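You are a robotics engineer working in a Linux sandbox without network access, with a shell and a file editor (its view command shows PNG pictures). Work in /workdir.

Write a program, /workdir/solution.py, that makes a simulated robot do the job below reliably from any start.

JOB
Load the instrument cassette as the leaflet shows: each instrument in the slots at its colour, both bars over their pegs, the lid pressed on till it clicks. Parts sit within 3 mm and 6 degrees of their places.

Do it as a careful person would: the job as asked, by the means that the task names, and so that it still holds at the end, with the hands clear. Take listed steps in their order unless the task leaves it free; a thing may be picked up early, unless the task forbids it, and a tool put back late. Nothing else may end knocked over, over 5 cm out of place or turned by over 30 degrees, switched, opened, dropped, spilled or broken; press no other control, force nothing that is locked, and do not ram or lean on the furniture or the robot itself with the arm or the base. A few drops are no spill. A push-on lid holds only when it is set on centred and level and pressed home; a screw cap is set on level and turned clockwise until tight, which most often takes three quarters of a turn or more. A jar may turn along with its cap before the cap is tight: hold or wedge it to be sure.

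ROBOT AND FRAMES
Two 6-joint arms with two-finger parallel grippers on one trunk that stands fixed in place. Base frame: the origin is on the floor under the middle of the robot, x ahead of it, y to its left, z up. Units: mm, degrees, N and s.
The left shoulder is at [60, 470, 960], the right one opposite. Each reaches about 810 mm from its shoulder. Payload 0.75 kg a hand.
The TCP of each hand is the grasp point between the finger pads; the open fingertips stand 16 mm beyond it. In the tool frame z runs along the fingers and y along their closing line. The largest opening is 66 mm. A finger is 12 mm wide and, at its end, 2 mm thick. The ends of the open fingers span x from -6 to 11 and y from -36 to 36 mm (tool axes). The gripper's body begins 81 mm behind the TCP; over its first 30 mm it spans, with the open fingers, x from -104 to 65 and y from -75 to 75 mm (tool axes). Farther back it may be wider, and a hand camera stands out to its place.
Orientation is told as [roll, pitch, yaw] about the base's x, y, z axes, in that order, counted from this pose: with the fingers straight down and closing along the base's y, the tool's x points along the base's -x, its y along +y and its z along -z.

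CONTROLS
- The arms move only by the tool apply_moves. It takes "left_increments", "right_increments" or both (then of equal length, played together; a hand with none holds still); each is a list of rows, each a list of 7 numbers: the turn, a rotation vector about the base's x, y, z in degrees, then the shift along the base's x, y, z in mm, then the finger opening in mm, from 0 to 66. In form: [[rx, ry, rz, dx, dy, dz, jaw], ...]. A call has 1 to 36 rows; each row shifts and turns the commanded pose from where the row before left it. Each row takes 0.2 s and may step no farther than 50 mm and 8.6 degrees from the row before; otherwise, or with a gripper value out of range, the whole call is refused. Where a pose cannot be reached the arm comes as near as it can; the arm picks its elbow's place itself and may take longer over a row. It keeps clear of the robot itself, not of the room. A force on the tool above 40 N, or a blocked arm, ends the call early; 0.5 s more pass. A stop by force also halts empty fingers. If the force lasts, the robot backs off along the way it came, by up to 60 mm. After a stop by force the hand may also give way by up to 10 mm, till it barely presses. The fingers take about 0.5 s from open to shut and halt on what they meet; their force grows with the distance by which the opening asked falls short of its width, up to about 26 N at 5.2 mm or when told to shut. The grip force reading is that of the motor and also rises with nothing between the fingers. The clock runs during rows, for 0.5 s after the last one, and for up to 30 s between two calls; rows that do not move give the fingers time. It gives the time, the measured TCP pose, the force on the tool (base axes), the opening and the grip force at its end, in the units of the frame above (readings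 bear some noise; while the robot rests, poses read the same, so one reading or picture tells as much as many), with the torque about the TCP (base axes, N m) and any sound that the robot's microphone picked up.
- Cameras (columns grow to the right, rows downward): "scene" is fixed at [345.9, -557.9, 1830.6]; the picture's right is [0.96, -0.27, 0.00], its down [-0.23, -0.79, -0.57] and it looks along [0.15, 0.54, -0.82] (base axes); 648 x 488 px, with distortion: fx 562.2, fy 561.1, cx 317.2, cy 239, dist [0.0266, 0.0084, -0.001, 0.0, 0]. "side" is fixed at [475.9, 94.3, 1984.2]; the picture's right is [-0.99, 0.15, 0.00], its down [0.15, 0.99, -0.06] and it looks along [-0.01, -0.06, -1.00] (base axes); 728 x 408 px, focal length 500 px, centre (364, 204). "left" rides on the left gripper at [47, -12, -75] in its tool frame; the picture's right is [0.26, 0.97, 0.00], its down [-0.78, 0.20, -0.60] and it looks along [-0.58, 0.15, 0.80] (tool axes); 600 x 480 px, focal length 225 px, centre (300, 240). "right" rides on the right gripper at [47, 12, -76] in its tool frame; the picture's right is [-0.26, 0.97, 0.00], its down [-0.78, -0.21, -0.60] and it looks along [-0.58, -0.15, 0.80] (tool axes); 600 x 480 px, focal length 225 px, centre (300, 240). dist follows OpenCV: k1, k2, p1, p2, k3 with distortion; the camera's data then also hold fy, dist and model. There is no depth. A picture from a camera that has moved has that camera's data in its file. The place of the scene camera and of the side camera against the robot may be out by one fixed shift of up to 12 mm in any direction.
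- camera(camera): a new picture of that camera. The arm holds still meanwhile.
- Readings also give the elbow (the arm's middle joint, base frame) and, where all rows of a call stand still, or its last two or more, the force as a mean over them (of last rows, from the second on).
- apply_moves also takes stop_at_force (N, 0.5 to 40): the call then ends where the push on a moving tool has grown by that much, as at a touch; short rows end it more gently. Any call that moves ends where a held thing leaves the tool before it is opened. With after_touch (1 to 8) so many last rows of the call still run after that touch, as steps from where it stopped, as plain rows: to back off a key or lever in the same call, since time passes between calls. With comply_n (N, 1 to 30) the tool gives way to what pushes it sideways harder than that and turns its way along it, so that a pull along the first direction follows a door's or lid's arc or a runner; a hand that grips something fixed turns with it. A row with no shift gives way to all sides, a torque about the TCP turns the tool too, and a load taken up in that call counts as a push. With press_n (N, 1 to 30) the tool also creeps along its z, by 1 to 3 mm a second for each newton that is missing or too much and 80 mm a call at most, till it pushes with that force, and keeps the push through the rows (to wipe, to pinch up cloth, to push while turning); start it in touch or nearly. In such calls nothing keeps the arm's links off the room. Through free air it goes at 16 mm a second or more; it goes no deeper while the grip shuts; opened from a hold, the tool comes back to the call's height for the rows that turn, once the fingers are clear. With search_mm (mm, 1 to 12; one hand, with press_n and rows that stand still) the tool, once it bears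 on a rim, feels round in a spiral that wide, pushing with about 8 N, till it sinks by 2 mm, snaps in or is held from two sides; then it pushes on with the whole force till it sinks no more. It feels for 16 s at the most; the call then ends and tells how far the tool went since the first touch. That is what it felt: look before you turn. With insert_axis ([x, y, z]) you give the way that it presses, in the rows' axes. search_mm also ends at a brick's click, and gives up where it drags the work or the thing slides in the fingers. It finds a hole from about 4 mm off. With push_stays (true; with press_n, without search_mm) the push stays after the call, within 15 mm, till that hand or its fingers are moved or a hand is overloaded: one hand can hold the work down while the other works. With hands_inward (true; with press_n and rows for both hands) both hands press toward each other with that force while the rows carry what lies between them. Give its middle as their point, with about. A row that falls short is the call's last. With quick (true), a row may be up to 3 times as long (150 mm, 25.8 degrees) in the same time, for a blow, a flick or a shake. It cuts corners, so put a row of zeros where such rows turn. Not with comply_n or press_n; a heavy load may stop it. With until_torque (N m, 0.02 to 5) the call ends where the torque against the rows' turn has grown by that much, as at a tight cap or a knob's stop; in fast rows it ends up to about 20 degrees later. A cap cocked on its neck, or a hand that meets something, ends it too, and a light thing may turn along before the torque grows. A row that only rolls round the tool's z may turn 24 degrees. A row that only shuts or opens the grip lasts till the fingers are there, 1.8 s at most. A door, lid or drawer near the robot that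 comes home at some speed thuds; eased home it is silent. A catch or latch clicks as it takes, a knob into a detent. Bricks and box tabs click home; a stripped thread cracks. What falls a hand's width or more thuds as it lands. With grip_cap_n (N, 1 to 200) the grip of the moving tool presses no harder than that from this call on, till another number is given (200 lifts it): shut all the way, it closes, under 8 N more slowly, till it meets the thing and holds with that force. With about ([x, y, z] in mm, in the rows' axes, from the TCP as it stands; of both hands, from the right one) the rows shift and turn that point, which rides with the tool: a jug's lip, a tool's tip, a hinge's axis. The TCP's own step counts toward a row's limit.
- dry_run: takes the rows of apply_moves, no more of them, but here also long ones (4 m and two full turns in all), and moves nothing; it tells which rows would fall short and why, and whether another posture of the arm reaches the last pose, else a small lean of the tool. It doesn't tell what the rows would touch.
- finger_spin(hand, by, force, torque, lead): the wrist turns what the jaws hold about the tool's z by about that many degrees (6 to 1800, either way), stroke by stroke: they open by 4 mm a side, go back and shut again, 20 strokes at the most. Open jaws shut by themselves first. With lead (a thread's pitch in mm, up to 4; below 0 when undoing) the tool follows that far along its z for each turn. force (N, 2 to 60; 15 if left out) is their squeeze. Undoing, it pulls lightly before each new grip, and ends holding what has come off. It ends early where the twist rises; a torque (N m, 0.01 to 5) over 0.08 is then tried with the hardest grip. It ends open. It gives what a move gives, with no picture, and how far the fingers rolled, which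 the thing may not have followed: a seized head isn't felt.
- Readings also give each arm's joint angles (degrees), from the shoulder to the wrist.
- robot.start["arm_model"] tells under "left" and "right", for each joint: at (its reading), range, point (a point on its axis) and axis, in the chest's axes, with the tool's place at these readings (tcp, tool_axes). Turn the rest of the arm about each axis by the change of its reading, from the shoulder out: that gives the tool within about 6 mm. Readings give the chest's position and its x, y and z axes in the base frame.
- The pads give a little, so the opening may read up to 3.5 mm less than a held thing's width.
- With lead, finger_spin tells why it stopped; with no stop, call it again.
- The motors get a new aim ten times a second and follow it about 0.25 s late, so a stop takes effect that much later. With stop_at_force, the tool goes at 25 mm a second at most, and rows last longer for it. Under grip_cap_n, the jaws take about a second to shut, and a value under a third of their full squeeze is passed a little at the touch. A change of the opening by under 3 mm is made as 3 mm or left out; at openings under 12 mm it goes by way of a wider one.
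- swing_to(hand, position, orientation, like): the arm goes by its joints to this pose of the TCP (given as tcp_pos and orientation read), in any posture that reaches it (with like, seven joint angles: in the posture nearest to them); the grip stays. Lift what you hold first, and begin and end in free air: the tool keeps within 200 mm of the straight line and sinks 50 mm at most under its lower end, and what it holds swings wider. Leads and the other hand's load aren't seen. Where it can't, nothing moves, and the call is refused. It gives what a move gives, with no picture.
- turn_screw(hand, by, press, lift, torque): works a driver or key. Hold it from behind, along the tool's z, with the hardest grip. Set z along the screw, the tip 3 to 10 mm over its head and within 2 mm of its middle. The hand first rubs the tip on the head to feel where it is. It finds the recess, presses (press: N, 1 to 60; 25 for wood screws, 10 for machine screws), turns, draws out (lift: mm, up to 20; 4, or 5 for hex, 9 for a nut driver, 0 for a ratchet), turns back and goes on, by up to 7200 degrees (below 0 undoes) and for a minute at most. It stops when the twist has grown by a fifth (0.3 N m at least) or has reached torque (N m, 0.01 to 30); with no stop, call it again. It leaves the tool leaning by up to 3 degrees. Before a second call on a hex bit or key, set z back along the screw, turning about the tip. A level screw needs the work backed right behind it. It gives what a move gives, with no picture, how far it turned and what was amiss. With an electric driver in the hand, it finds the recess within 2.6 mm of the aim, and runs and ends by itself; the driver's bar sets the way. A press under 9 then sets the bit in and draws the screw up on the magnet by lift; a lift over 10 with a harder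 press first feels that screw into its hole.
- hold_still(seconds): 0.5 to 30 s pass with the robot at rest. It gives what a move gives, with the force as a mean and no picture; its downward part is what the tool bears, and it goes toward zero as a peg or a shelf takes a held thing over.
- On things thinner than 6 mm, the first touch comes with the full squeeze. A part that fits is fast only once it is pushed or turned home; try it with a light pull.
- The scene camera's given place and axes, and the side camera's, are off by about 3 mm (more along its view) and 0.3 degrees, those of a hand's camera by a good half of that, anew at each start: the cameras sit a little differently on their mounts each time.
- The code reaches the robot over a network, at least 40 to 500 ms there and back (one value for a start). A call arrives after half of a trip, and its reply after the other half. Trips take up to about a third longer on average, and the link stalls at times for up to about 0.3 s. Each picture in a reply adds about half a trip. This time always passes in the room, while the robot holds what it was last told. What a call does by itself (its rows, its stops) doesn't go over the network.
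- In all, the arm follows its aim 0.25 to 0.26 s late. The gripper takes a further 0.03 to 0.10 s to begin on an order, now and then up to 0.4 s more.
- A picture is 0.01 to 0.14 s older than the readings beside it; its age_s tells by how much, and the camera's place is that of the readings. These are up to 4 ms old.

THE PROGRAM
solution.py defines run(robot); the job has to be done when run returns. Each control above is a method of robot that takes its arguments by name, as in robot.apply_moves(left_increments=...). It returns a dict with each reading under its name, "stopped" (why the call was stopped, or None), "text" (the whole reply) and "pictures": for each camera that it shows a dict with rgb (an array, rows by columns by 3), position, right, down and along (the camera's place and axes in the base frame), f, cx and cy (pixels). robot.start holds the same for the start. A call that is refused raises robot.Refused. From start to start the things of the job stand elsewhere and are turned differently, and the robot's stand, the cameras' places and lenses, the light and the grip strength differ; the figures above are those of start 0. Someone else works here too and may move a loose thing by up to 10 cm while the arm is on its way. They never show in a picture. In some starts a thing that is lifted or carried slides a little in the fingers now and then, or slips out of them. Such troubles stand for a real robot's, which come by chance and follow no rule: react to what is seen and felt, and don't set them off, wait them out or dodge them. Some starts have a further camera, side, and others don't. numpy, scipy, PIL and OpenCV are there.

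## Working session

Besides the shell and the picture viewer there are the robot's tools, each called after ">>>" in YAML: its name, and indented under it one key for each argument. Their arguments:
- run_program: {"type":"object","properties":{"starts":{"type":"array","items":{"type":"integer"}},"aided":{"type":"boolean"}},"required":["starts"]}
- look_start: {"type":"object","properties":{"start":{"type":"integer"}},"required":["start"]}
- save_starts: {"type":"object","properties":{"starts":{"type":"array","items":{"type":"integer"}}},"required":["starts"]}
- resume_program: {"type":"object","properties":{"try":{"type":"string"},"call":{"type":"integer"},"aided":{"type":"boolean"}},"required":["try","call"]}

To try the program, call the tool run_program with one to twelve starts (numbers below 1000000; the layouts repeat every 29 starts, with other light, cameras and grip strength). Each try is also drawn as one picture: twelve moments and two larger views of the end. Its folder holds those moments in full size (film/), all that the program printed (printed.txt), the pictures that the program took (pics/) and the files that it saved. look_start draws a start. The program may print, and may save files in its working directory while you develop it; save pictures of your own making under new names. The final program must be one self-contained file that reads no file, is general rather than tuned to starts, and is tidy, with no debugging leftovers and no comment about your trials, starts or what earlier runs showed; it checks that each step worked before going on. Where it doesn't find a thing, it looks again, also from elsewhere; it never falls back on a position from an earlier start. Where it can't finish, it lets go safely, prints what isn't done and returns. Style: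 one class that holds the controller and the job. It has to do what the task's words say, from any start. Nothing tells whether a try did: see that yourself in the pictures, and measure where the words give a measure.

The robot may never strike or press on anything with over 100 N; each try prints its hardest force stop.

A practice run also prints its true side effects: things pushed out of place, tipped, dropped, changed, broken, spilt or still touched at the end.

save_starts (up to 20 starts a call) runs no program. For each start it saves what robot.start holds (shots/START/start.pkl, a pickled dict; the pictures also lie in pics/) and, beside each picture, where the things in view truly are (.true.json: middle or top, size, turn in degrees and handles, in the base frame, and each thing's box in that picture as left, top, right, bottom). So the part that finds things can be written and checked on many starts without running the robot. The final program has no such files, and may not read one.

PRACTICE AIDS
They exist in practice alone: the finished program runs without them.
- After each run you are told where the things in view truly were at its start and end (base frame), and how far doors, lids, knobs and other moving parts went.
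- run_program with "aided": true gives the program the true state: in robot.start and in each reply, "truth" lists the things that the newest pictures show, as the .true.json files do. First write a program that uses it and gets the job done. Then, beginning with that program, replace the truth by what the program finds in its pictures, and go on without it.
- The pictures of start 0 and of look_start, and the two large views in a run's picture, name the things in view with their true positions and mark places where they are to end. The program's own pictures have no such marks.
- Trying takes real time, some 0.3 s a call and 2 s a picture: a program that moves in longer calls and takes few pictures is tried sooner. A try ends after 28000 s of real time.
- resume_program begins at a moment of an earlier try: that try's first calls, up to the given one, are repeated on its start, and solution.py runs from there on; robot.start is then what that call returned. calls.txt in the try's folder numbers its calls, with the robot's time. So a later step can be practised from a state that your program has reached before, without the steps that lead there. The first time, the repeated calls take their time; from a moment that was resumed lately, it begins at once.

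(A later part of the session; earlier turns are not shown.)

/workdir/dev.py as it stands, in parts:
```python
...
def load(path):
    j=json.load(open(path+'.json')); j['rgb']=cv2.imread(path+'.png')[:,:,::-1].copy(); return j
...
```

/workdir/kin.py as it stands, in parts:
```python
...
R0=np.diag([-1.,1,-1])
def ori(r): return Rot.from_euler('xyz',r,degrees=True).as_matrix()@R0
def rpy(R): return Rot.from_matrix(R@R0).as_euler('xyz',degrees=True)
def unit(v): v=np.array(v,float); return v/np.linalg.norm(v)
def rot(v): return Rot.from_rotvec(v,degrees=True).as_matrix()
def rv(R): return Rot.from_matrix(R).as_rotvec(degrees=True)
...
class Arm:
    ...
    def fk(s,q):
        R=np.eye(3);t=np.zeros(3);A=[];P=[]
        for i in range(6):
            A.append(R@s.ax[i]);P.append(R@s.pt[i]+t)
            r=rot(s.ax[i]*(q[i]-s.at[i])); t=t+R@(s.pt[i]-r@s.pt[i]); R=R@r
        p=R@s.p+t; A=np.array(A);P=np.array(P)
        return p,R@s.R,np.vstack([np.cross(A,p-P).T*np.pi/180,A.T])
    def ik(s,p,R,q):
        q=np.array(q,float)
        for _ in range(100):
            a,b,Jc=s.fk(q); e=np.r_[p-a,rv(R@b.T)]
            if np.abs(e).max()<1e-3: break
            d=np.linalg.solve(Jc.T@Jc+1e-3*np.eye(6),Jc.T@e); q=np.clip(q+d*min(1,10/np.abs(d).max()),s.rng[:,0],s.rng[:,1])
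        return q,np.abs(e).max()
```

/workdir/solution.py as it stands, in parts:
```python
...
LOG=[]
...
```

```bash
cd /workdir && python3 - <<'E'
import pickle,numpy as np
from kin import *
st=pickle.load(open('shots/2/start.pkl','rb')); L=pickle.load(open('runs/004_start2/log.pkl','rb'))
print(L[0].keys()); print(L[0]['text'])
a=Arm(st,'left')
for q,p,o in [([54.4, 25.1, 0.0, 71.0, -15.8, 61.4, 56.8],[422.9, 45.1, 996.4], [-10.0, -25.3, -0.1]),([35.7, 47.8, 0.0, 29.8, 18.6, 123.2, -45.9],[421.2, 145.7, 1003.7], [-26.8, 0.2, -88.9]),([37.4, -0.9, 0.0, 109.8, -18.4, 52.8, 45.7],[411.5, 264.5, 982.3], [0.2, -24.4, -0.5])]:
    pp,R,_=a.fk(np.array(q)[J]); print(np.round(pp-p,1),np.round(rv(R@ori(o).T),2))
for s in range(6):
  st=pickle.load(open(f'shots/{s}/start.pkl','rb'))
  for c in('left','right'):
    p=st['pictures'][c]; R=ori(st[c+'_orientation']); print(c,np.round(R.T@(p['position']-st[c+'_tcp_pos']),1),np.round(R.T@p['along'],3),np.round(R.T@p['right'],3),p['f'],p['cx'],p.get('dist'))
for th in (25,35):
  R=rot([0,-th,0])@rot([0,0,180])@R0; print(np.round(a.ik(np.array([422,43,990]),R,[50,20,80,0,60,-120])[0]))
  R=rot([0,-th,0])@rot([0,0,180])@R0; print(np.round(a.ik(np.array([422,323,990]),R,[50,20,80,0,60,-120])[0]))
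  R=rot([-th,0,0])@rot([0,0,90])@R0; print(np.round(a.ik(np.array([452,43,990]),R,[50,20,80,0,60,120])[0]))
E
```

```text
dict_keys(['stopped', 'text', 'taken', 'truth', 'pictures'])
taken
[0.1 0.1 0.1] [-0.01  0.04 -0.03]
[-0.5 -0.6 -0.1] [ 0.01  0.06 -0.07]
[ 0.   0.  -0.5] [ 0.07 -0.01  0.  ]
left [ 48.2 -12.4 -75.2] [-0.576  0.151  0.803] [0.255 0.967 0.001] 225.2 300.0 None
right [ 47.   12.3 -74.8] [-0.576 -0.153  0.803] [-0.256  0.967  0.001] 225.2 300.0 None
left [ 48.5 -12.3 -75.4] [-0.577  0.15   0.803] [0.255 0.967 0.002] 225.2 300.0 None
right [ 47.1  12.2 -75.1] [-0.576 -0.155  0.803] [-0.258  0.966  0.002] 225.2 300.0 None
left [ 48.2 -12.5 -75.2] [-0.577  0.152  0.803] [0.256 0.967 0.001] 225.2 300.0 None
right [ 47.   12.3 -74.7] [-0.576 -0.152  0.803] [-0.256  0.967 -0.001] 225.2 300.0 None
left [ 48.4 -12.4 -75.2] [-0.577  0.153  0.802] [ 0.255  0.967 -0.001] 225.2 300.0 None
right [ 47.   12.3 -75.1] [-0.577 -0.153  0.802] [-0.257  0.966 -0.001] 225.2 300.0 None
left [ 48.3 -12.3 -75.1] [-0.577  0.152  0.802] [ 0.255  0.967 -0.   ] 225.2 300.0 None
right [ 46.9  12.4 -75.1] [-0.576 -0.154  0.803] [-0.257  0.966  0.001] 225.2 300.0 None
left [ 48.5 -12.4 -75.2] [-0.577  0.153  0.802] [0.256 0.967 0.   ] 225.2 300.0 None
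right [ 47.2  12.5 -75. ] [-0.577 -0.153  0.802] [-0.256  0.967  0.   ] 225.2 300.0 None
[  57.   32.   60.  -22.   75. -120.]
[  28.   -6.  114.  -15.   50. -145.]
[ 41.  35.  55.  19.  74. 128.]
[  60.   29.   69.  -33.   67. -111.]
[  31.   -9.  121.  -27.   40. -133.]
[ 39.  30.  66.  30.  63. 119.]
```

```bash
cd /workdir && cat > harness.py <<'E'
import pickle
class H:
    def __init__(s,robot):
        s.r=robot; s.st=robot.start; s.last=robot.start; s.LOG=[]
        s.arm={h:Arm(s.st,h) for h in('left','right')}
        s.cmd={h:s.pose(h) for h in('left','right')}; s.jaw=dict(left=66,right=66)
        s.T={t['name']:t for t in s.st.get('truth',[])}
    def pose(s,h): return [np.array(s.last[h+'_tcp_pos']),ori(s.last[h+'_orientation'])]
    def q(s,h): return np.array(s.last[h+'_joint angles'])[J]
    def rep(s,h,tag=''):
        p,R=s.pose(h); r=s.last
        print(tag,h,'t',r['time_s'],'cmd',np.round(s.cmd[h][0],1),'err',np.round(p-s.cmd[h][0],1),np.round(rv(R@s.cmd[h][1].T),1),'q',s.q(h),'F',r[h+'_wrist_force'],'w',r[h+'_grip_width'],r['stopped'] or '')
    def move(s,h,p,R=None,jaw=None,step=25,still=1,**kw):
        p=np.array(p,float); R=s.cmd[h][1] if R is None else R
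        if jaw is not None: s.jaw[h]=jaw
        d=p-s.cmd[h][0]; v=rv(R@s.cmd[h][1].T)
        n=int(max(1,np.ceil(np.linalg.norm(d)/step),np.ceil(np.linalg.norm(v)/6)))
        rows=[list(v/n)+list(d/n)+[s.jaw[h]]]*n+[[0]*6+[s.jaw[h]]]*still
        s.last=s.r.apply_moves(**{h+'_increments':rows},**kw); s.cmd[h]=[p,R]; s.rep(h); return s.last
    def swing(s,h,p,R,like):
        q,e=s.arm[h].ik(np.array(p,float),R,like)
        s.last=s.r.swing_to(hand=h,position=list(map(float,p)),orientation=list(map(float,rpy(R))),like=list(map(float,np.insert(q,2,0))))
        s.cmd[h]=[np.array(p,float),R]; s.rep(h,'swing')
    def pic(s,c,tag=''):
        r=s.r.camera(camera=c); s.LOG.append(dict(tag=tag,cam=c,pic=r['pictures'][c],read={k:v for k,v in s.last.items() if k not in('pictures','arm_model')},cmd={h:list(v) for h,v in s.cmd.items()},truth=r.get('truth')))
    def save(s): pickle.dump(s.LOG,open('log.pkl','wb'))
def tool(z,x):
    z=unit(z); x=unit(np.array(x,float)-z*np.dot(x,z)); return np.array([x,np.cross(z,x),z]).T
E
cat > body.py <<'E'
def run(robot):
    h=H(robot); c=np.array(h.T['instrument cassette']['centre']); l=np.array(h.T['cassette lid']['centre'])
    h.move('right',[300,-300,1100],ori([0,0,0]))
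    RI=lambda th,ro=0,yw=0: rot([0,0,yw])@rot([-ro,0,0])@rot([0,-th,0])@rot([0,0,180])@R0
    RB=lambda th,ph=0,yw=0: rot([0,0,yw])@rot([0,-ph,0])@rot([-th,0,0])@rot([0,0,90])@R0
    h.swing('left',c+[0,60,170],RI(30),[50,20,80,0,60,-120]); h.pic('left','cas')
    h.move('left',c+[0,0,110],RI(30),jaw=40); h.pic('left','cas')
    h.move('left',c+[0,0,60],RI(30),jaw=22); h.pic('left','cas'); h.pic('scene')
    for d in [[0,1,0]]*4+[[0,-1,0]]*6+[[1,0,0]]*4+[[0,0,-1]]*4+[[0,0,1]]*6:
        h.move('left',h.cmd['left'][0]+d)
    h.pic('left','cas')
    h.move('left',c+[0,-50,60],RI(30,12),jaw=10); h.pic('left','cas')
    h.move('left',c+[0,50,60],RI(20,0),jaw=0); h.pic('left','cas')
    h.move('left',c+[0,127,60],RI(30,0),jaw=66); h.pic('left','rest')
    h.move('left',c+[10,190,120],RI(30,0)); h.pic('left','rest')
    h.move('left',c+[10,190,50],RI(30,0),jaw=22); h.pic('left','rest')
    h.move('left',c+[10,280,50],RI(30,0)); h.pic('left','rest')
    h.move('left',c+[100,130,90],RI(35,0),jaw=66); h.pic('left','bar')
    h.move('left',c+[0,60,170],RI(30))
    h.swing('left',c+[0,60,170],RB(30),[40,30,60,20,70,125]); h.pic('left','cas')
    h.move('left',c+[30,0,60],RB(35),jaw=14); h.pic('left','cas'); h.pic('scene')
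    h.move('left',c+[-30,0,60],RB(35)); h.pic('left','cas')
    h.move('left',c+[-30,0,60],RB(25,0,-20)); h.pic('left','cas')
    h.move('left',c+[140,10,70],RB(35,25),jaw=40); h.pic('left','bar'); h.pic('scene')
    h.move('left',c+[150,190,60],RB(25,20),jaw=40); h.pic('left','bar')
    # the right camera looks at the left hand
    h.move('left',[420,100,1100],RB(0,0),jaw=22)
    Rr=tool([0,1,-0.75],[0,-1,-1])
    h.move('right',[420,-90,1120],Rr); h.pic('right','hand'); h.pic('scene')
    h.move('left',[420,100,1100],RB(0,0,-45)); h.pic('right','hand')
    h.move('left',[420,100,1100],RB(0,0,-90)); h.pic('right','hand')
    h.move('left',[420,100,1100],RB(0,0,-135)); h.pic('right','hand')
    h.move('left',[350,300,1100],RB(0,0,-90))
    h.move('right',[420,-330,1100],Rr)
    h.move('right',[l[0],l[1]-120,975],Rr); h.pic('right','lidside')
    h.save()
E
cat kin.py harness.py body.py > solution.py
```

```text
(no output)
```

>>> run_program:
  starts: [2]
  aided: true

```text
start 2: the program ran to its end; ended at 83 s after 76 calls; force stops 0; side effects: none; picture: runs/005_start2/film.png
truly, at the start (base frame, mm): blue mirror middle [445.0, 231.0, 925.0], turned -93.0 degrees; red explorer middle [435.0, 324.0, 925.0], turned -93.0 degrees; green scaler middle [428.0, 169.0, 925.0], turned -93.0 degrees; yellow excavator middle [433.0, 293.0, 925.0], turned -93.0 degrees; purple plugger middle [429.0, 200.0, 925.0], turned -93.0 degrees; orange burnisher middle [432.0, 262.0, 925.0], turned -93.0 degrees; retaining bar middle [576.0, 229.0, 921.0], turned -93.0 degrees; retaining bar middle [566.0, 29.0, 921.0], turned -93.0 degrees; cassette lid middle [431.0, -179.0, 922.0], turned -93.0 degrees; instrument cassette middle [422.0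, 43.0, 927.0], turned -93.0 degrees; instrument board middle [461.0, 29.0, 914.0], turned -93.0 degrees
truly, at the end (base frame, mm): blue mirror middle [445.0, 231.0, 925.0], turned -93.0 degrees; red explorer middle [435.0, 324.0, 925.0], turned -93.0 degrees; green scaler middle [428.0, 169.0, 925.0], turned -93.0 degrees; yellow excavator middle [433.0, 293.0, 925.0], turned -93.0 degrees; purple plugger middle [429.0, 200.0, 925.0], turned -93.0 degrees; orange burnisher middle [432.0, 262.0, 925.0], turned -93.0 degrees; retaining bar middle [576.0, 229.0, 921.0], turned -93.0 degrees; retaining bar middle [566.0, 29.0, 921.0], turned -93.0 degrees; cassette lid middle [431.0, -179.0, 922.0], turned -93.0 degrees; folded scrub top middle [696.0, -456.0, 909.0], turned -94.0 degrees; folded scrub top middle [690.0, -460.0, 929.0], turned -91.0 degrees; instrument cassette middle [422.0, 43.0, 927.0], turned -93.0 degrees; instrument board middle [461.0, 29.0, 914.0], turned -93.0 degrees; rumpled scrub top middle [701.0, 500.0, 944.0], its own corners (two of the hem, then the upper outer ends) [[705.0, 406.0, 903.0], [682.0, 512.0, 902.0], [826.0, 414.0, 912.0], [638.0, 434.0, 901.0]], the middle of its top edge [738.0, 609.0, 905.0], 12% lying open; leaflet middle [766.0, -20.0, 1033.0], turned -106.0 degrees
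  3.8  107.   -25.6   49.2 -125.8] F [0.1, -1.0, 1.6] w 22.0 
 left t 43.0 cmd [432. 323. 977.] err [-2.1 -0.8 -9.4] [0.7 1.3 0.1] q [  28.7   -4.2  117.9  -20.8   42.8 -138.9] F [1.9, -2.3, 0.3] w 22.0 
 left t 45.5 cmd [ 522.  173. 1017.] err [ -3.3   3.3 -12.1] [0.9 1.3 0.2] q [  40.5   20.6   78.8  -26.3   57.1 -129.9] F [-2.8, 3.1, -1.1] w 65.8 
 left t 47.6 cmd [ 422.  103. 1097.] err [ -1.1   0.7 -11.5] [ 1.4  1.  -0.4] q [  54.5   19.6   63.2  -24.3   81.  -125.9] F [-1.6, 3.0, -3.0] w 65.8 
swing left t 51.6 cmd [ 422.  103. 1097.] err [  0.   -1.1 -11.2] [ 1.2  0.6 -0.4] q [ 36.7  19.7  62.9  23.5  80.6 126. ] F [1.6, -1.3, 0.7] w 65.8 
 left t 53.7 cmd [452.  43. 987.] err [ 0.4  3.9 -7. ] [1.  0.7 0.3] q [ 38.3  30.8  67.2  29.9  63.  119.6] F [0.1, -0.4, 0.9] w 13.6 
 left t 55.4 cmd [392.  43. 987.] err [  0.6   2.4 -20.8] [ 1.8  1.3 -0.2] q [ 43.1  23.   82.4  30.2  55.4 120. ] F [3.2, -3.3, -0.2] w 13.6 
 left t 57.1 cmd [392.  43. 987.] err [ -1.    4.9 -11. ] [0.9 1.2 0.7] q [ 43.6  30.3  65.7  23.7  75.8 110.4] F [-4.1, 4.0, -1.5] w 13.6 
 left t 59.4 cmd [562.  53. 997.] err [ -2.1   1.7 -14.9] [ 1.2  1.6 -0.2] q [ 34.9  38.1  56.7  21.1  49.7 108.3] F [-2.0, 2.3, -1.0] w 39.9 
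 left t 62.3 cmd [572. 233. 987.] err [ -1.7   0.6 -19.6] [0.5 2.  0.4] q [18.7 26.2 75.7 21.5 55.2 96.2] F [5.3, -1.4, -0.3] w 39.9 
 left t 65.0 cmd [ 420.  100. 1100.] err [ 15.   10.9 -18.7] [-1.4 -1.  -0.5] q [ 43.6  44.3  16.1   0.4 117.8 133.3] F [-1.9, 3.0, -1.0] w 21.7 
 right t 69.2 cmd [ 420.  -90. 1120.] err [-2.9 -1.6 -0.9] [-0.8  2.1  1. ] q [ 31.2  13.   76.5  48.6  68.  -68.7] F [-3.7, -1.5, -1.9] w 66.1 
 left t 71.5 cmd [ 420.  100. 1100.] err [ 13.4  10.3 -21.3] [-1.8  0.8 11. ] q [ 43.2  46.2  13.1   2.2 120.  100.3] F [-0.6, 1.3, -0.5] w 21.7 
 left t 74.0 cmd [ 420.  100. 1100.] err [  9.7  13.  -23. ] [-1.2  2.6 16.6] q [ 42.9  46.   13.8   3.2 120.9  61.2] F [0.2, 0.6, 0.6] w 21.7 
 left t 75.3 cmd [ 420.  100. 1100.] err [  9.2  14.2 -23.3] [-0.1  3.2 50.3] q [ 42.8  46.5  12.9   3.4 121.7  49.8] F [-0.3, -1.0, -0.1] w 21.7 
 left t 78.2 cmd [ 350.  300. 1100.] err [  9.5  15.5 -22.9] [-1.7  2.2 49.6] q [25.7 -4.1 91.7  2.7 92.6 75.4] F [2.6, -1.6, 1.4] w 21.7 
 right t 81.0 cmd [ 420. -330. 1100.] err [2.9 0.4 2.4] [0.3 2.2 1. ] q [ -3.1   2.6  94.3  53.1  90.5 -96.2] F [3.0, 1.0, 1.0] w 66.1 
 right t 82.9 cmd [ 431. -299.  975.] err [-0.6 -4.3  7.1] [0.1 1.4 0.9] q [   1.    10.2  108.2   56.4   74.  -112.2] F [0.3, -1.1, 1.8] w 66.1
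```

```bash
cd /workdir/runs/005_start2 && head -34 printed.txt; ls pics/*.png | tr '\n' ' '; cd /workdir; python3 - <<'E'
import pickle,cv2,numpy as np
L=pickle.load(open('runs/005_start2/log.pkl','rb'))
for i,e in enumerate(L): print(i,e['tag'],e['cam'],end='; ')
def mont(idx,name,n,sc=1):
    ims=[]
    for i in idx:
        im=cv2.resize(L[i]['pic']['rgb'][:480,:600,::-1],None,fx=sc,fy=sc); cv2.putText(im,str(i),(5,20),0,.7,(0,255,255),2); ims.append(im)
    while len(ims)%n: ims.append(ims[0]*0)
    cv2.imwrite(name,np.vstack([np.hstack(ims[i:i+n]) for i in range(0,len(ims),n)]))
mont([1,2,3,7,8,9,13,14,17],'v/a.png',3)
mont([18,19,20,22,23,24],'v/b.png',3)
E
```

```text
 right t 3.0 cmd [ 300. -300. 1100.] err [-1.7 -1.6  4.7] [ 0.4  0.4 -0. ] q [ 34.9 -12.3  94.9   0.6  97.5  34.9] F [2.5, 1.6, 1.3] w 66.1 
swing left t 6.0 cmd [ 422.  103. 1097.] err [-0.6  2.1 -9.7] [0.6 1.  0.6] q [  54.3   19.4   63.2  -24.1   81.  -124.9] F [-0.7, 3.2, -1.0] w 66.1 
 left t 7.7 cmd [ 422.   43. 1037.] err [-0.1  2.4 -9.5] [ 1.3  1.1 -0.2] q [  58.2   30.6   56.7  -25.5   78.6 -120.4] F [-2.3, 5.2, -1.1] w 39.9 
 left t 9.1 cmd [422.  43. 987.] err [ 1.2  1.  -5.9] [ 0.6  0.6 -0.2] q [  58.2   30.8   65.3  -26.7   69.9 -116. ] F [0.1, -0.9, 1.3] w 22.0 
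 left t 10.3 cmd [422.  44. 987.] err [  0.1   1.5 -10.5] [ 1.   0.9 -0.1] q [  58.2   30.8   66.1  -26.7   69.6 -115.8] F [0.8, -1.9, 0.7] w 22.0 
 left t 11.3 cmd [422.  45. 987.] err [ -0.1   0.9 -11.8] [ 1.1  0.9 -0.2] q [  58.2   30.9   66.3  -26.8   69.5 -115.8] F [0.9, -2.7, 1.4] w 22.0 
 left t 12.3 cmd [422.  46. 987.] err [ -0.4   0.8 -14.7] [ 1.3  1.1 -0.3] q [  58.2   30.9   66.8  -26.8   69.2 -115.7] F [1.0, -2.8, 0.2] w 22.0 
 left t 13.3 cmd [422.  47. 987.] err [ -0.6  -0.1 -15.8] [ 1.4  1.1 -0.3] q [  58.2   30.9   67.   -26.8   69.1 -115.7] F [2.3, -2.9, 0.8] w 22.0 
 left t 14.3 cmd [422.  46. 987.] err [ -0.6   0.9 -15.8] [ 1.4  1.1 -0.3] q [  58.2   30.9   67.   -26.8   69.1 -115.7] F [1.6, -2.7, 0.2] w 22.0 
 left t 15.3 cmd [422.  45. 987.] err [ -0.9   2.7 -16.1] [ 1.5  1.2 -0.2] q [  58.2   30.8   67.   -26.8   69.3 -115.6] F [-0.3, 0.9, 0.0] w 22.0 
 left t 16.3 cmd [422.  44. 987.] err [ -0.9   3.7 -16.1] [ 1.5  1.2 -0.2] q [  58.2   30.8   67.   -26.8   69.3 -115.6] F [-1.0, 1.4, -0.4] w 22.0 
 left t 17.3 cmd [422.  43. 987.] err [ -1.1   4.3 -15.1] [ 1.5  1.2 -0.2] q [  58.2   30.8   66.9  -26.8   69.4 -115.6] F [-1.6, 2.7, -1.2] w 22.0 
 left t 18.2 cmd [422.  42. 987.] err [ -1.8   4.1 -13.4] [ 1.3  1.1 -0.2] q [  58.3   30.8   66.5  -26.8   69.6 -115.6] F [-3.2, 3.8, -0.5] w 22.0 
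 left t 19.2 cmd [422.  41. 987.] err [ -0.8   4.2 -12. ] [ 1.2  1.  -0. ] q [  58.3   31.    66.1  -26.8   69.8 -115.6] F [-2.6, 4.3, -0.7] w 22.0 
 left t 20.2 cmd [423.  41. 987.] err [ -1.5   3.7 -11.7] [ 1.1  0.9 -0.1] q [  58.3   31.1   65.9  -26.8   69.8 -115.6] F [-3.4, 4.2, -0.4] w 22.0 
 left t 21.2 cmd [424.  41. 987.] err [ -2.5   3.7 -12. ] [ 1.2  1.  -0. ] q [  58.3   31.1   65.9  -26.8   69.8 -115.6] F [-3.0, 4.0, -1.0] w 22.0 
 left t 22.2 cmd [425.  41. 987.] err [ -3.5   3.7 -12. ] [ 1.2  1.  -0. ] q [  58.3   31.1   65.9  -26.8   69.8 -115.6] F [-2.9, 3.7, -1.1] w 22.0 
 left t 23.2 cmd [426.  41. 987.] err [ -3.6   2.4 -11.6] [ 1.   0.9 -0. ] q [  58.3   31.3   65.4  -26.8   69.8 -115.6] F [-3.1, 4.6, -1.1] w 22.0 
 left t 24.2 cmd [426.  41. 986.] err [ -3.3   1.7 -10.8] [ 1.   0.8 -0.1] q [  58.3   31.5   65.2  -26.8   69.8 -115.7] F [-2.8, 3.8, -1.1] w 22.0 
 left t 25.2 cmd [426.  41. 985.] err [-3.2  1.5 -9.8] [ 1.   0.8 -0.1] q [  58.3   31.5   65.2  -26.8   69.8 -115.7] F [-1.3, 2.9, 0.9] w 22.0 
 left t 26.2 cmd [426.  41. 984.] err [-3.   1.1 -8.6] [ 0.9  0.7 -0.1] q [  58.3   31.5   65.2  -26.8   69.7 -115.7] F [-2.1, 1.6, -0.2] w 22.0 
 left t 27.2 cmd [426.  41. 983.] err [-2.8  0.6 -8.7] [ 0.9  0.8 -0.2] q [  58.3   31.6   65.2  -26.8   69.6 -115.7] F [-1.7, 2.6, 0.6] w 22.0 
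 left t 28.2 cmd [426.  41. 984.] err [ -2.8   0.7 -10.1] [ 1.   0.8 -0.2] q [  58.3   31.6   65.2  -26.8   69.6 -115.7] F [-2.3, 4.5, 0.1] w 22.0 
 left t 29.2 cmd [426.  41. 985.] err [ -2.9   0.9 -11.2] [ 1.   0.8 -0.2] q [  58.3   31.6   65.2  -26.8   69.7 -115.7] F [-2.6, 3.5, -0.7] w 22.0 
 left t 30.2 cmd [426.  41. 986.] err [ -3.2   1.6 -12.1] [ 1.   0.9 -0.1] q [  58.3   31.6   65.2  -26.8   69.8 -115.7] F [-2.0, 4.3, -1.3] w 22.0 
 left t 31.2 cmd [426.  41. 987.] err [ -3.3   1.8 -13.2] [ 1.1  0.9 -0.1] q [  58.3   31.6   65.2  -26.8   69.9 -115.7] F [-2.5, 2.7, -1.1] w 22.0 
 left t 32.2 cmd [426.  41. 988.] err [ -3.    1.6 -12.5] [ 1.   0.8 -0. ] q [  58.3   31.6   64.9  -26.8   70.1 -115.7] F [-2.4, 4.6, -0.9] w 22.0 
 left t 33.2 cmd [426.  41. 989.] err [ -3.    1.6 -13.5] [ 1.1  0.9 -0.1] q [  58.3   31.6   64.9  -26.8   70.1 -115.8] F [-2.1, 3.2, -0.1] w 22.0 
 left t 34.5 cmd [422.  -7. 987.] err [ -0.3   3.4 -13.5] [1.7 0.9 0.2] q [  59.2   34.1   61.7  -22.6   62.3 -111.1] F [-2.1, 4.5, -0.8] w 10.1 
 left t 36.3 cmd [422.  93. 987.] err [ -1.9  -0.6 -19.7] [1.3 1.5 0.1] q [  52.2   26.5   72.2  -16.3   71.4 -124.1] F [2.6, -2.5, -1.2] w 0.0 
 left t 38.0 cmd [422. 170. 987.] err [ -1.7  -1.4 -14.1] [ 1.3  1.3 -0.5] q [  49.1   11.6   96.7  -27.    55.8 -119.5] F [2.9, -2.3, 0.6] w 65.8 
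 left t 39.7 cmd [ 432.  233. 1047.] err [ -1.4  -1.9 -14.2] [1.  1.3 0.1] q [  41.4    2.    97.5  -22.2   60.5 -131.2] F [1.0, -2.0, -0.3] w 65.8 
 left t 41.3 cmd [432. 233. 977.] err [-3.8 -0.2 -2.1] [ 0.4  0.6 -0.4] q [  41.3    3.8  107.   -25.6   49.2 -125.8] F [0.1, -1.0, 1.6] w 22.0 
 left t 43.0 cmd [432. 323. 977.] err [-2.1 -0.8 -9.4] [0.7 1.3 0.1] q [  28.7   -4.2  117.9  -20.8   42.8 -138.9] F [1.9, -2.3, 0.3] w 22.0 
pics/000_left.png pics/000_right.png pics/000_scene.png pics/000_side.png pics/004_left.png pics/006_left.png pics/008_left.png pics/009_scene.png pics/038_left.png pics/040_left.png pics/043_left.png pics/045_left.png pics/047_left.png pics/049_left.png pics/052_left.png pics/054_left.png pics/058_left.png pics/061_left.png pics/062_scene.png pics/064_left.png pics/066_left.png pics/069_left.png pics/070_scene.png pics/072_left.png pics/076_right.png pics/077_scene.png pics/079_right.png pics/081_right.png pics/084_right.png pics/089_right.png 0 cas left; 1 cas left; 2 cas left; 3  scene; 4 cas left; 5 cas left; 6 cas left; 7 rest left; 8 rest left; 9 rest left; 10 rest left; 11 bar left; 12 cas left; 13 cas left; 14  scene; 15 cas left; 16 cas left; 17 bar left; 18  scene; 19 bar left; 20 hand right; 21  scene; 22 hand right; 23 hand right; 24 hand right; 25 lidside right; 
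```

View /workdir/v/a.png

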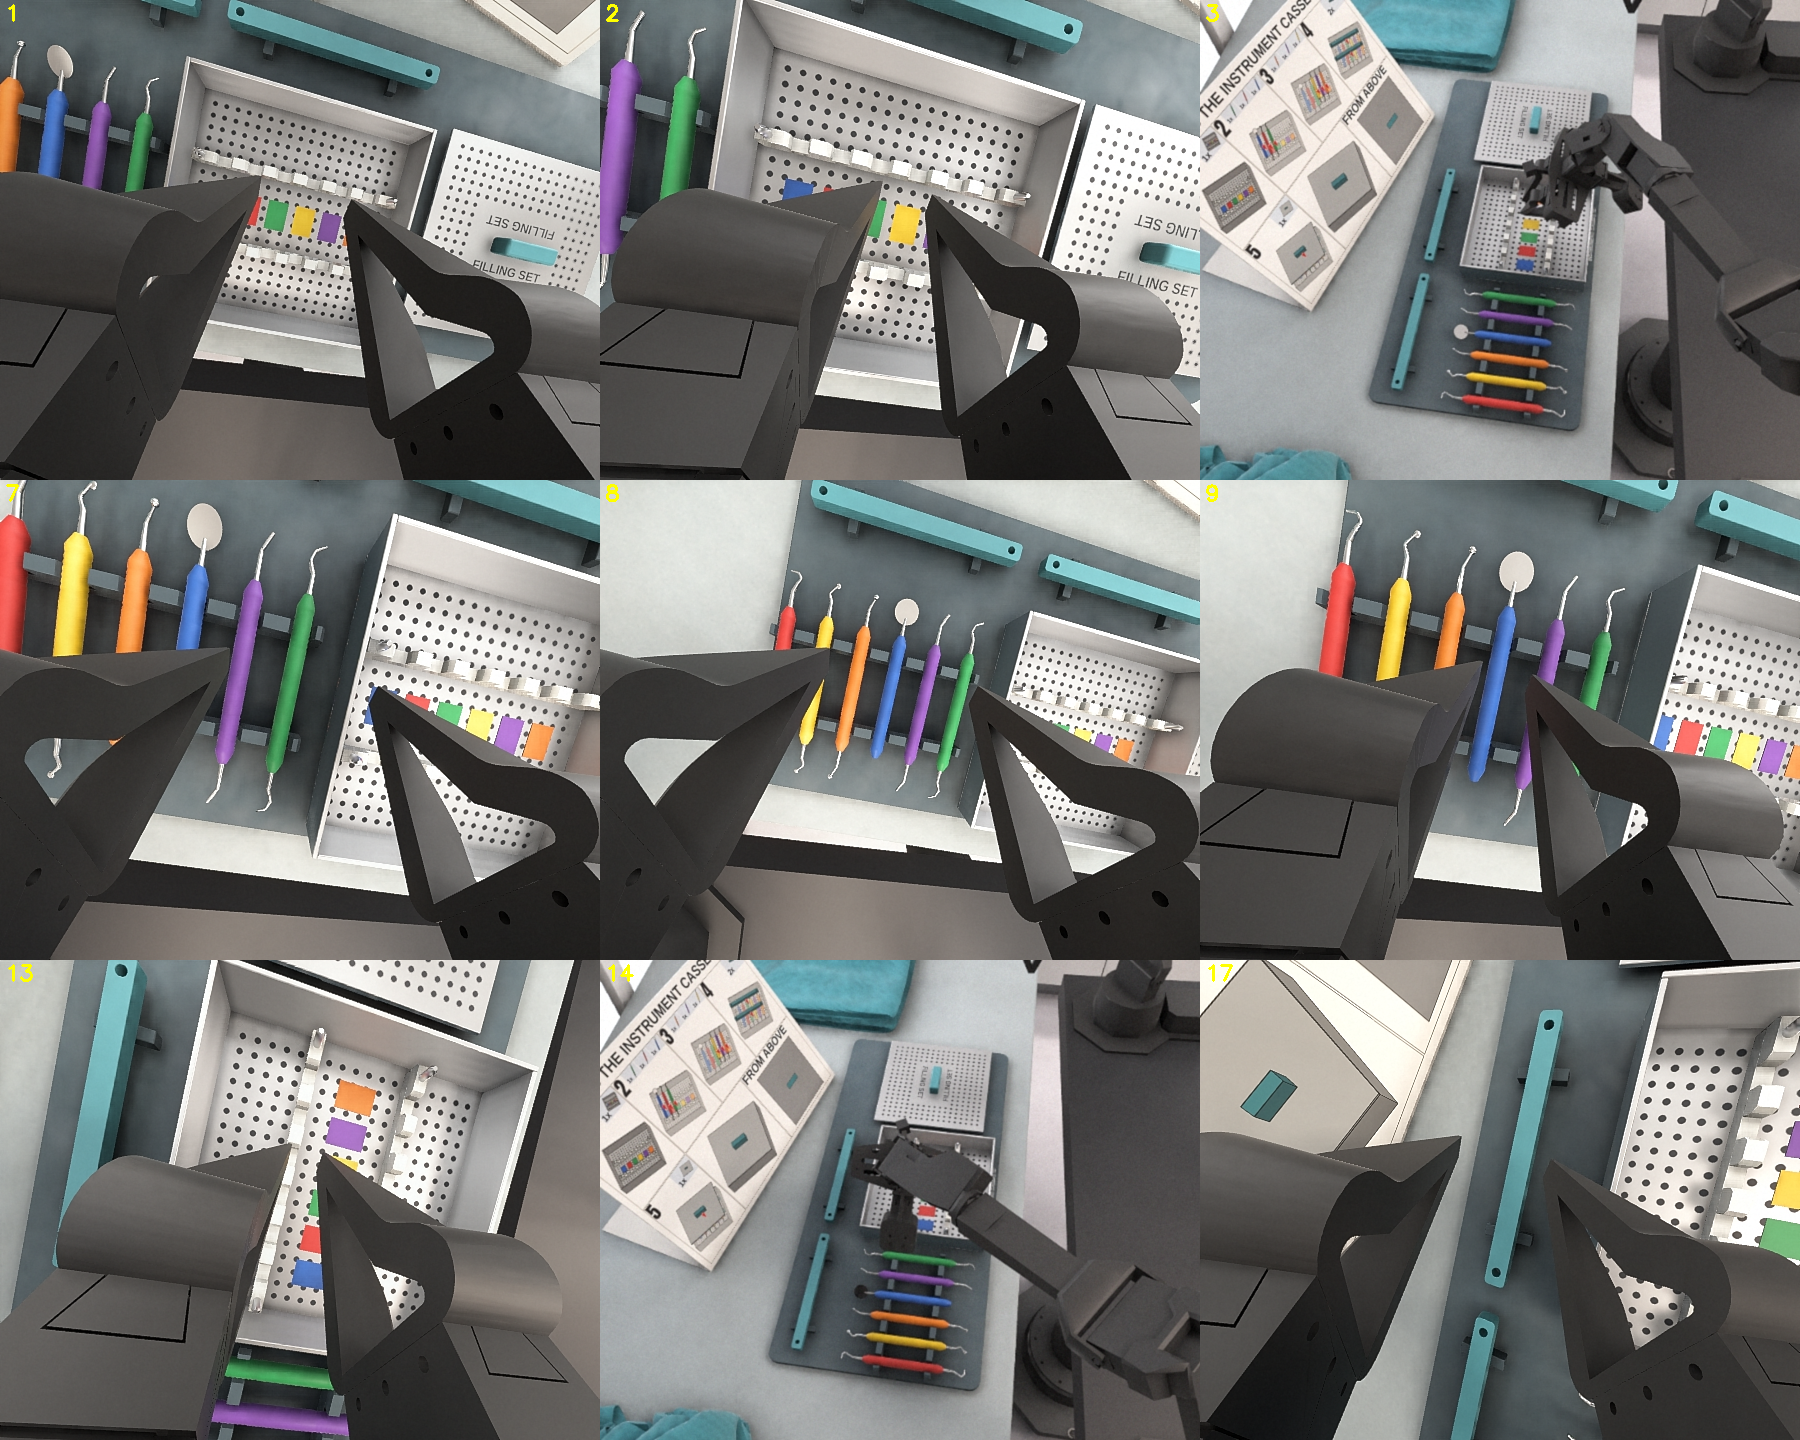

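```bash
cd /workdir; cat > mlog.py <<'E'
import pickle,cv2,numpy as np,sys
L=pickle.load(open(sys.argv[1]+'/log.pkl','rb')); n=int(sys.argv[2]); sc=float(sys.argv[3])
ims=[]
for i in map(int,sys.argv[4:]):
    a=np.zeros((480,600,3),np.uint8); b=L[i]['pic']['rgb'][:480,:600,::-1]; a[:b.shape[0],:b.shape[1]]=b
    im=cv2.resize(a,None,fx=sc,fy=sc,interpolation=cv2.INTER_CUBIC if sc>1 else cv2.INTER_AREA); cv2.putText(im,f"{i} {L[i]['tag']}",(5,20),0,.6,(0,255,255),2); ims.append(im)
while len(ims)%n: ims.append(ims[0]*0)
cv2.imwrite('v/a.png',np.vstack([np.hstack(ims[i:i+n]) for i in range(0,len(ims),n)]))
E
python3 mlog.py runs/005_start2 2 1.4 20 22 24 25
```

```text
(no output)
```

View /workdir/v/a.png

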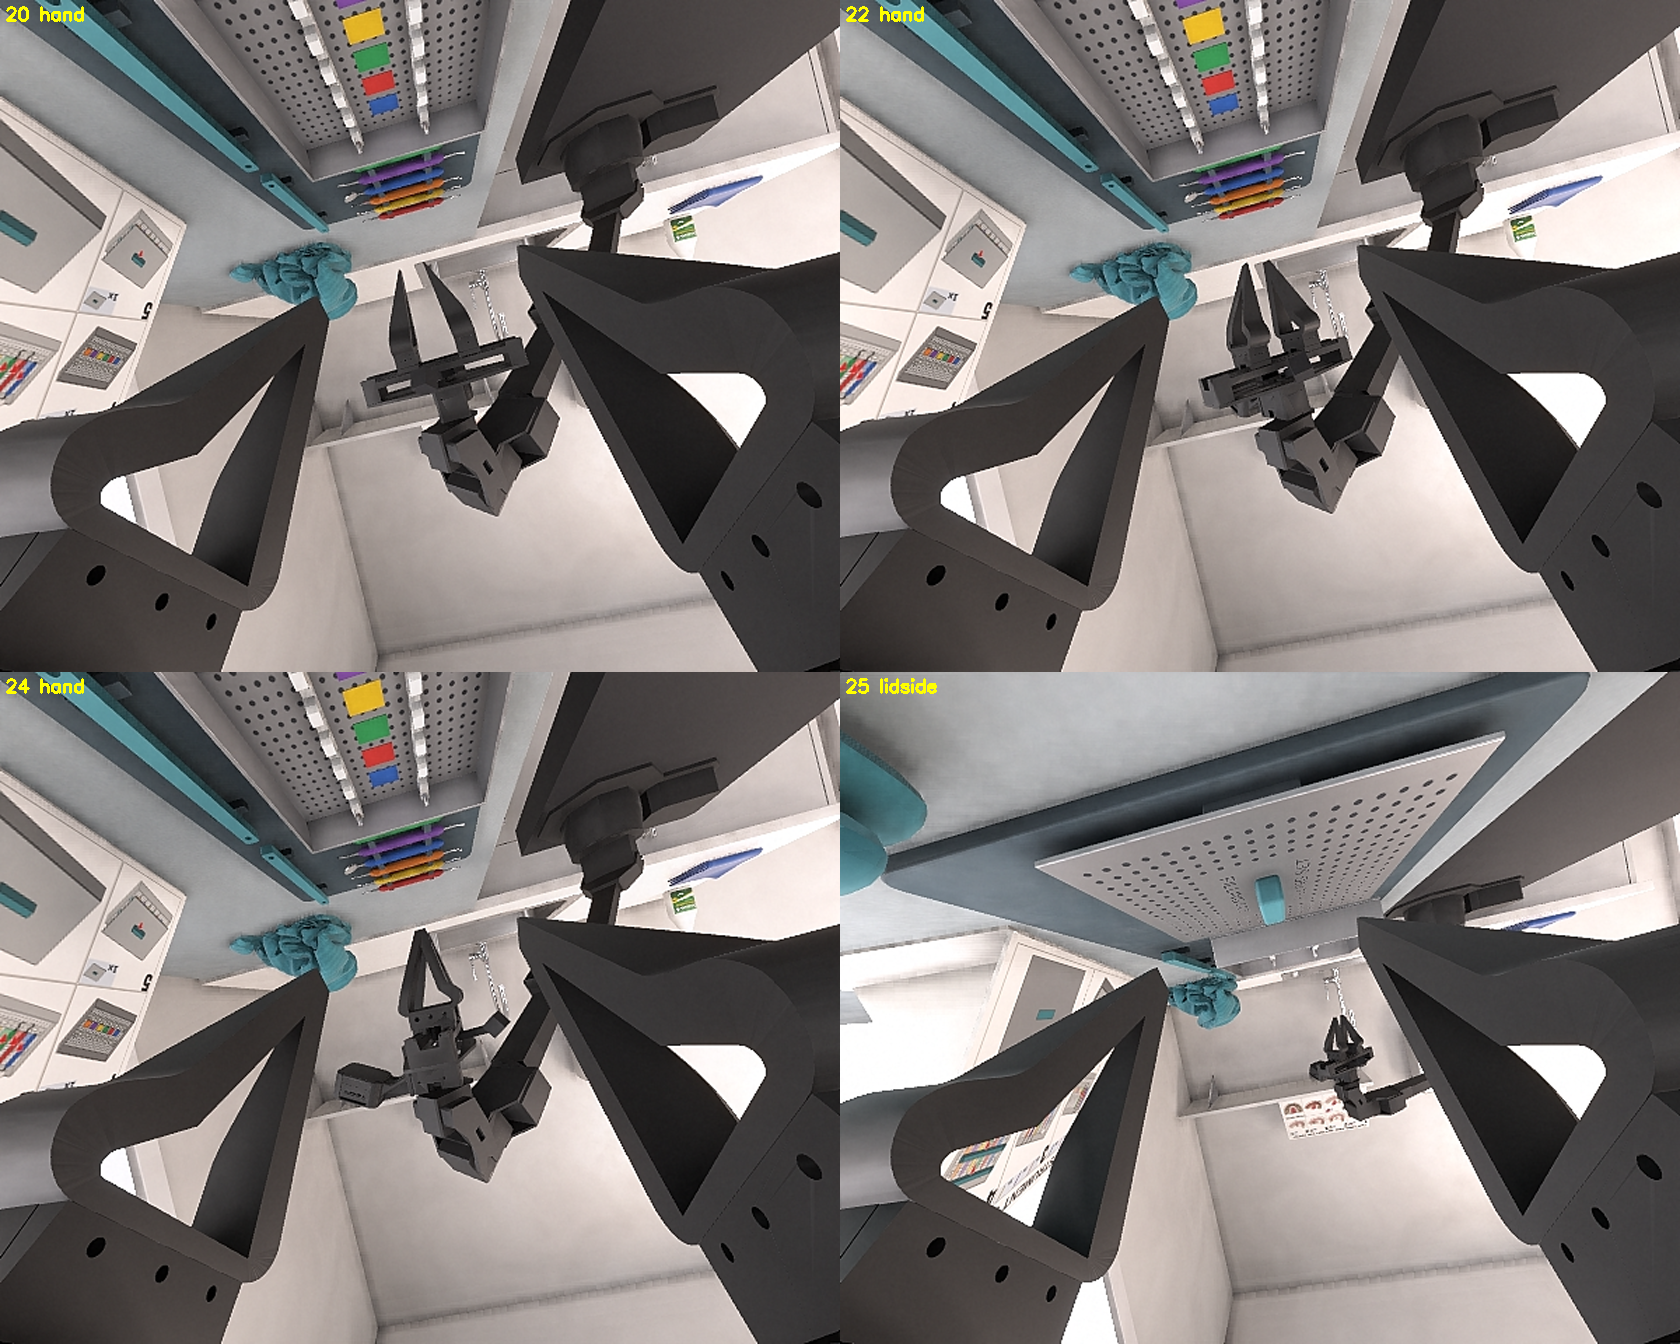

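```bash
cd /workdir; python3 - <<'E'
from dev import *
L=pickle.load(open('runs/005_start2/log.pkl','rb'))
a=L[25]['pic']['rgb'][20:220,120:500].astype(float); a=np.clip((a/255)**0.55*255,0,255).astype(np.uint8)
a=cv2.resize(a,None,fx=4,fy=4,interpolation=cv2.INTER_CUBIC)
b=cv2.resize(L[24]['pic']['rgb'][170:370,220:410][::-1,::-1],None,fx=4,fy=4,interpolation=cv2.INTER_CUBIC)
c=cv2.resize(L[20]['pic']['rgb'][170:370,220:410][::-1,::-1],None,fx=4,fy=4,interpolation=cv2.INTER_CUBIC)
save('a',np.vstack([a,np.hstack([b,c])]))
E
```

```text
(no output)
```

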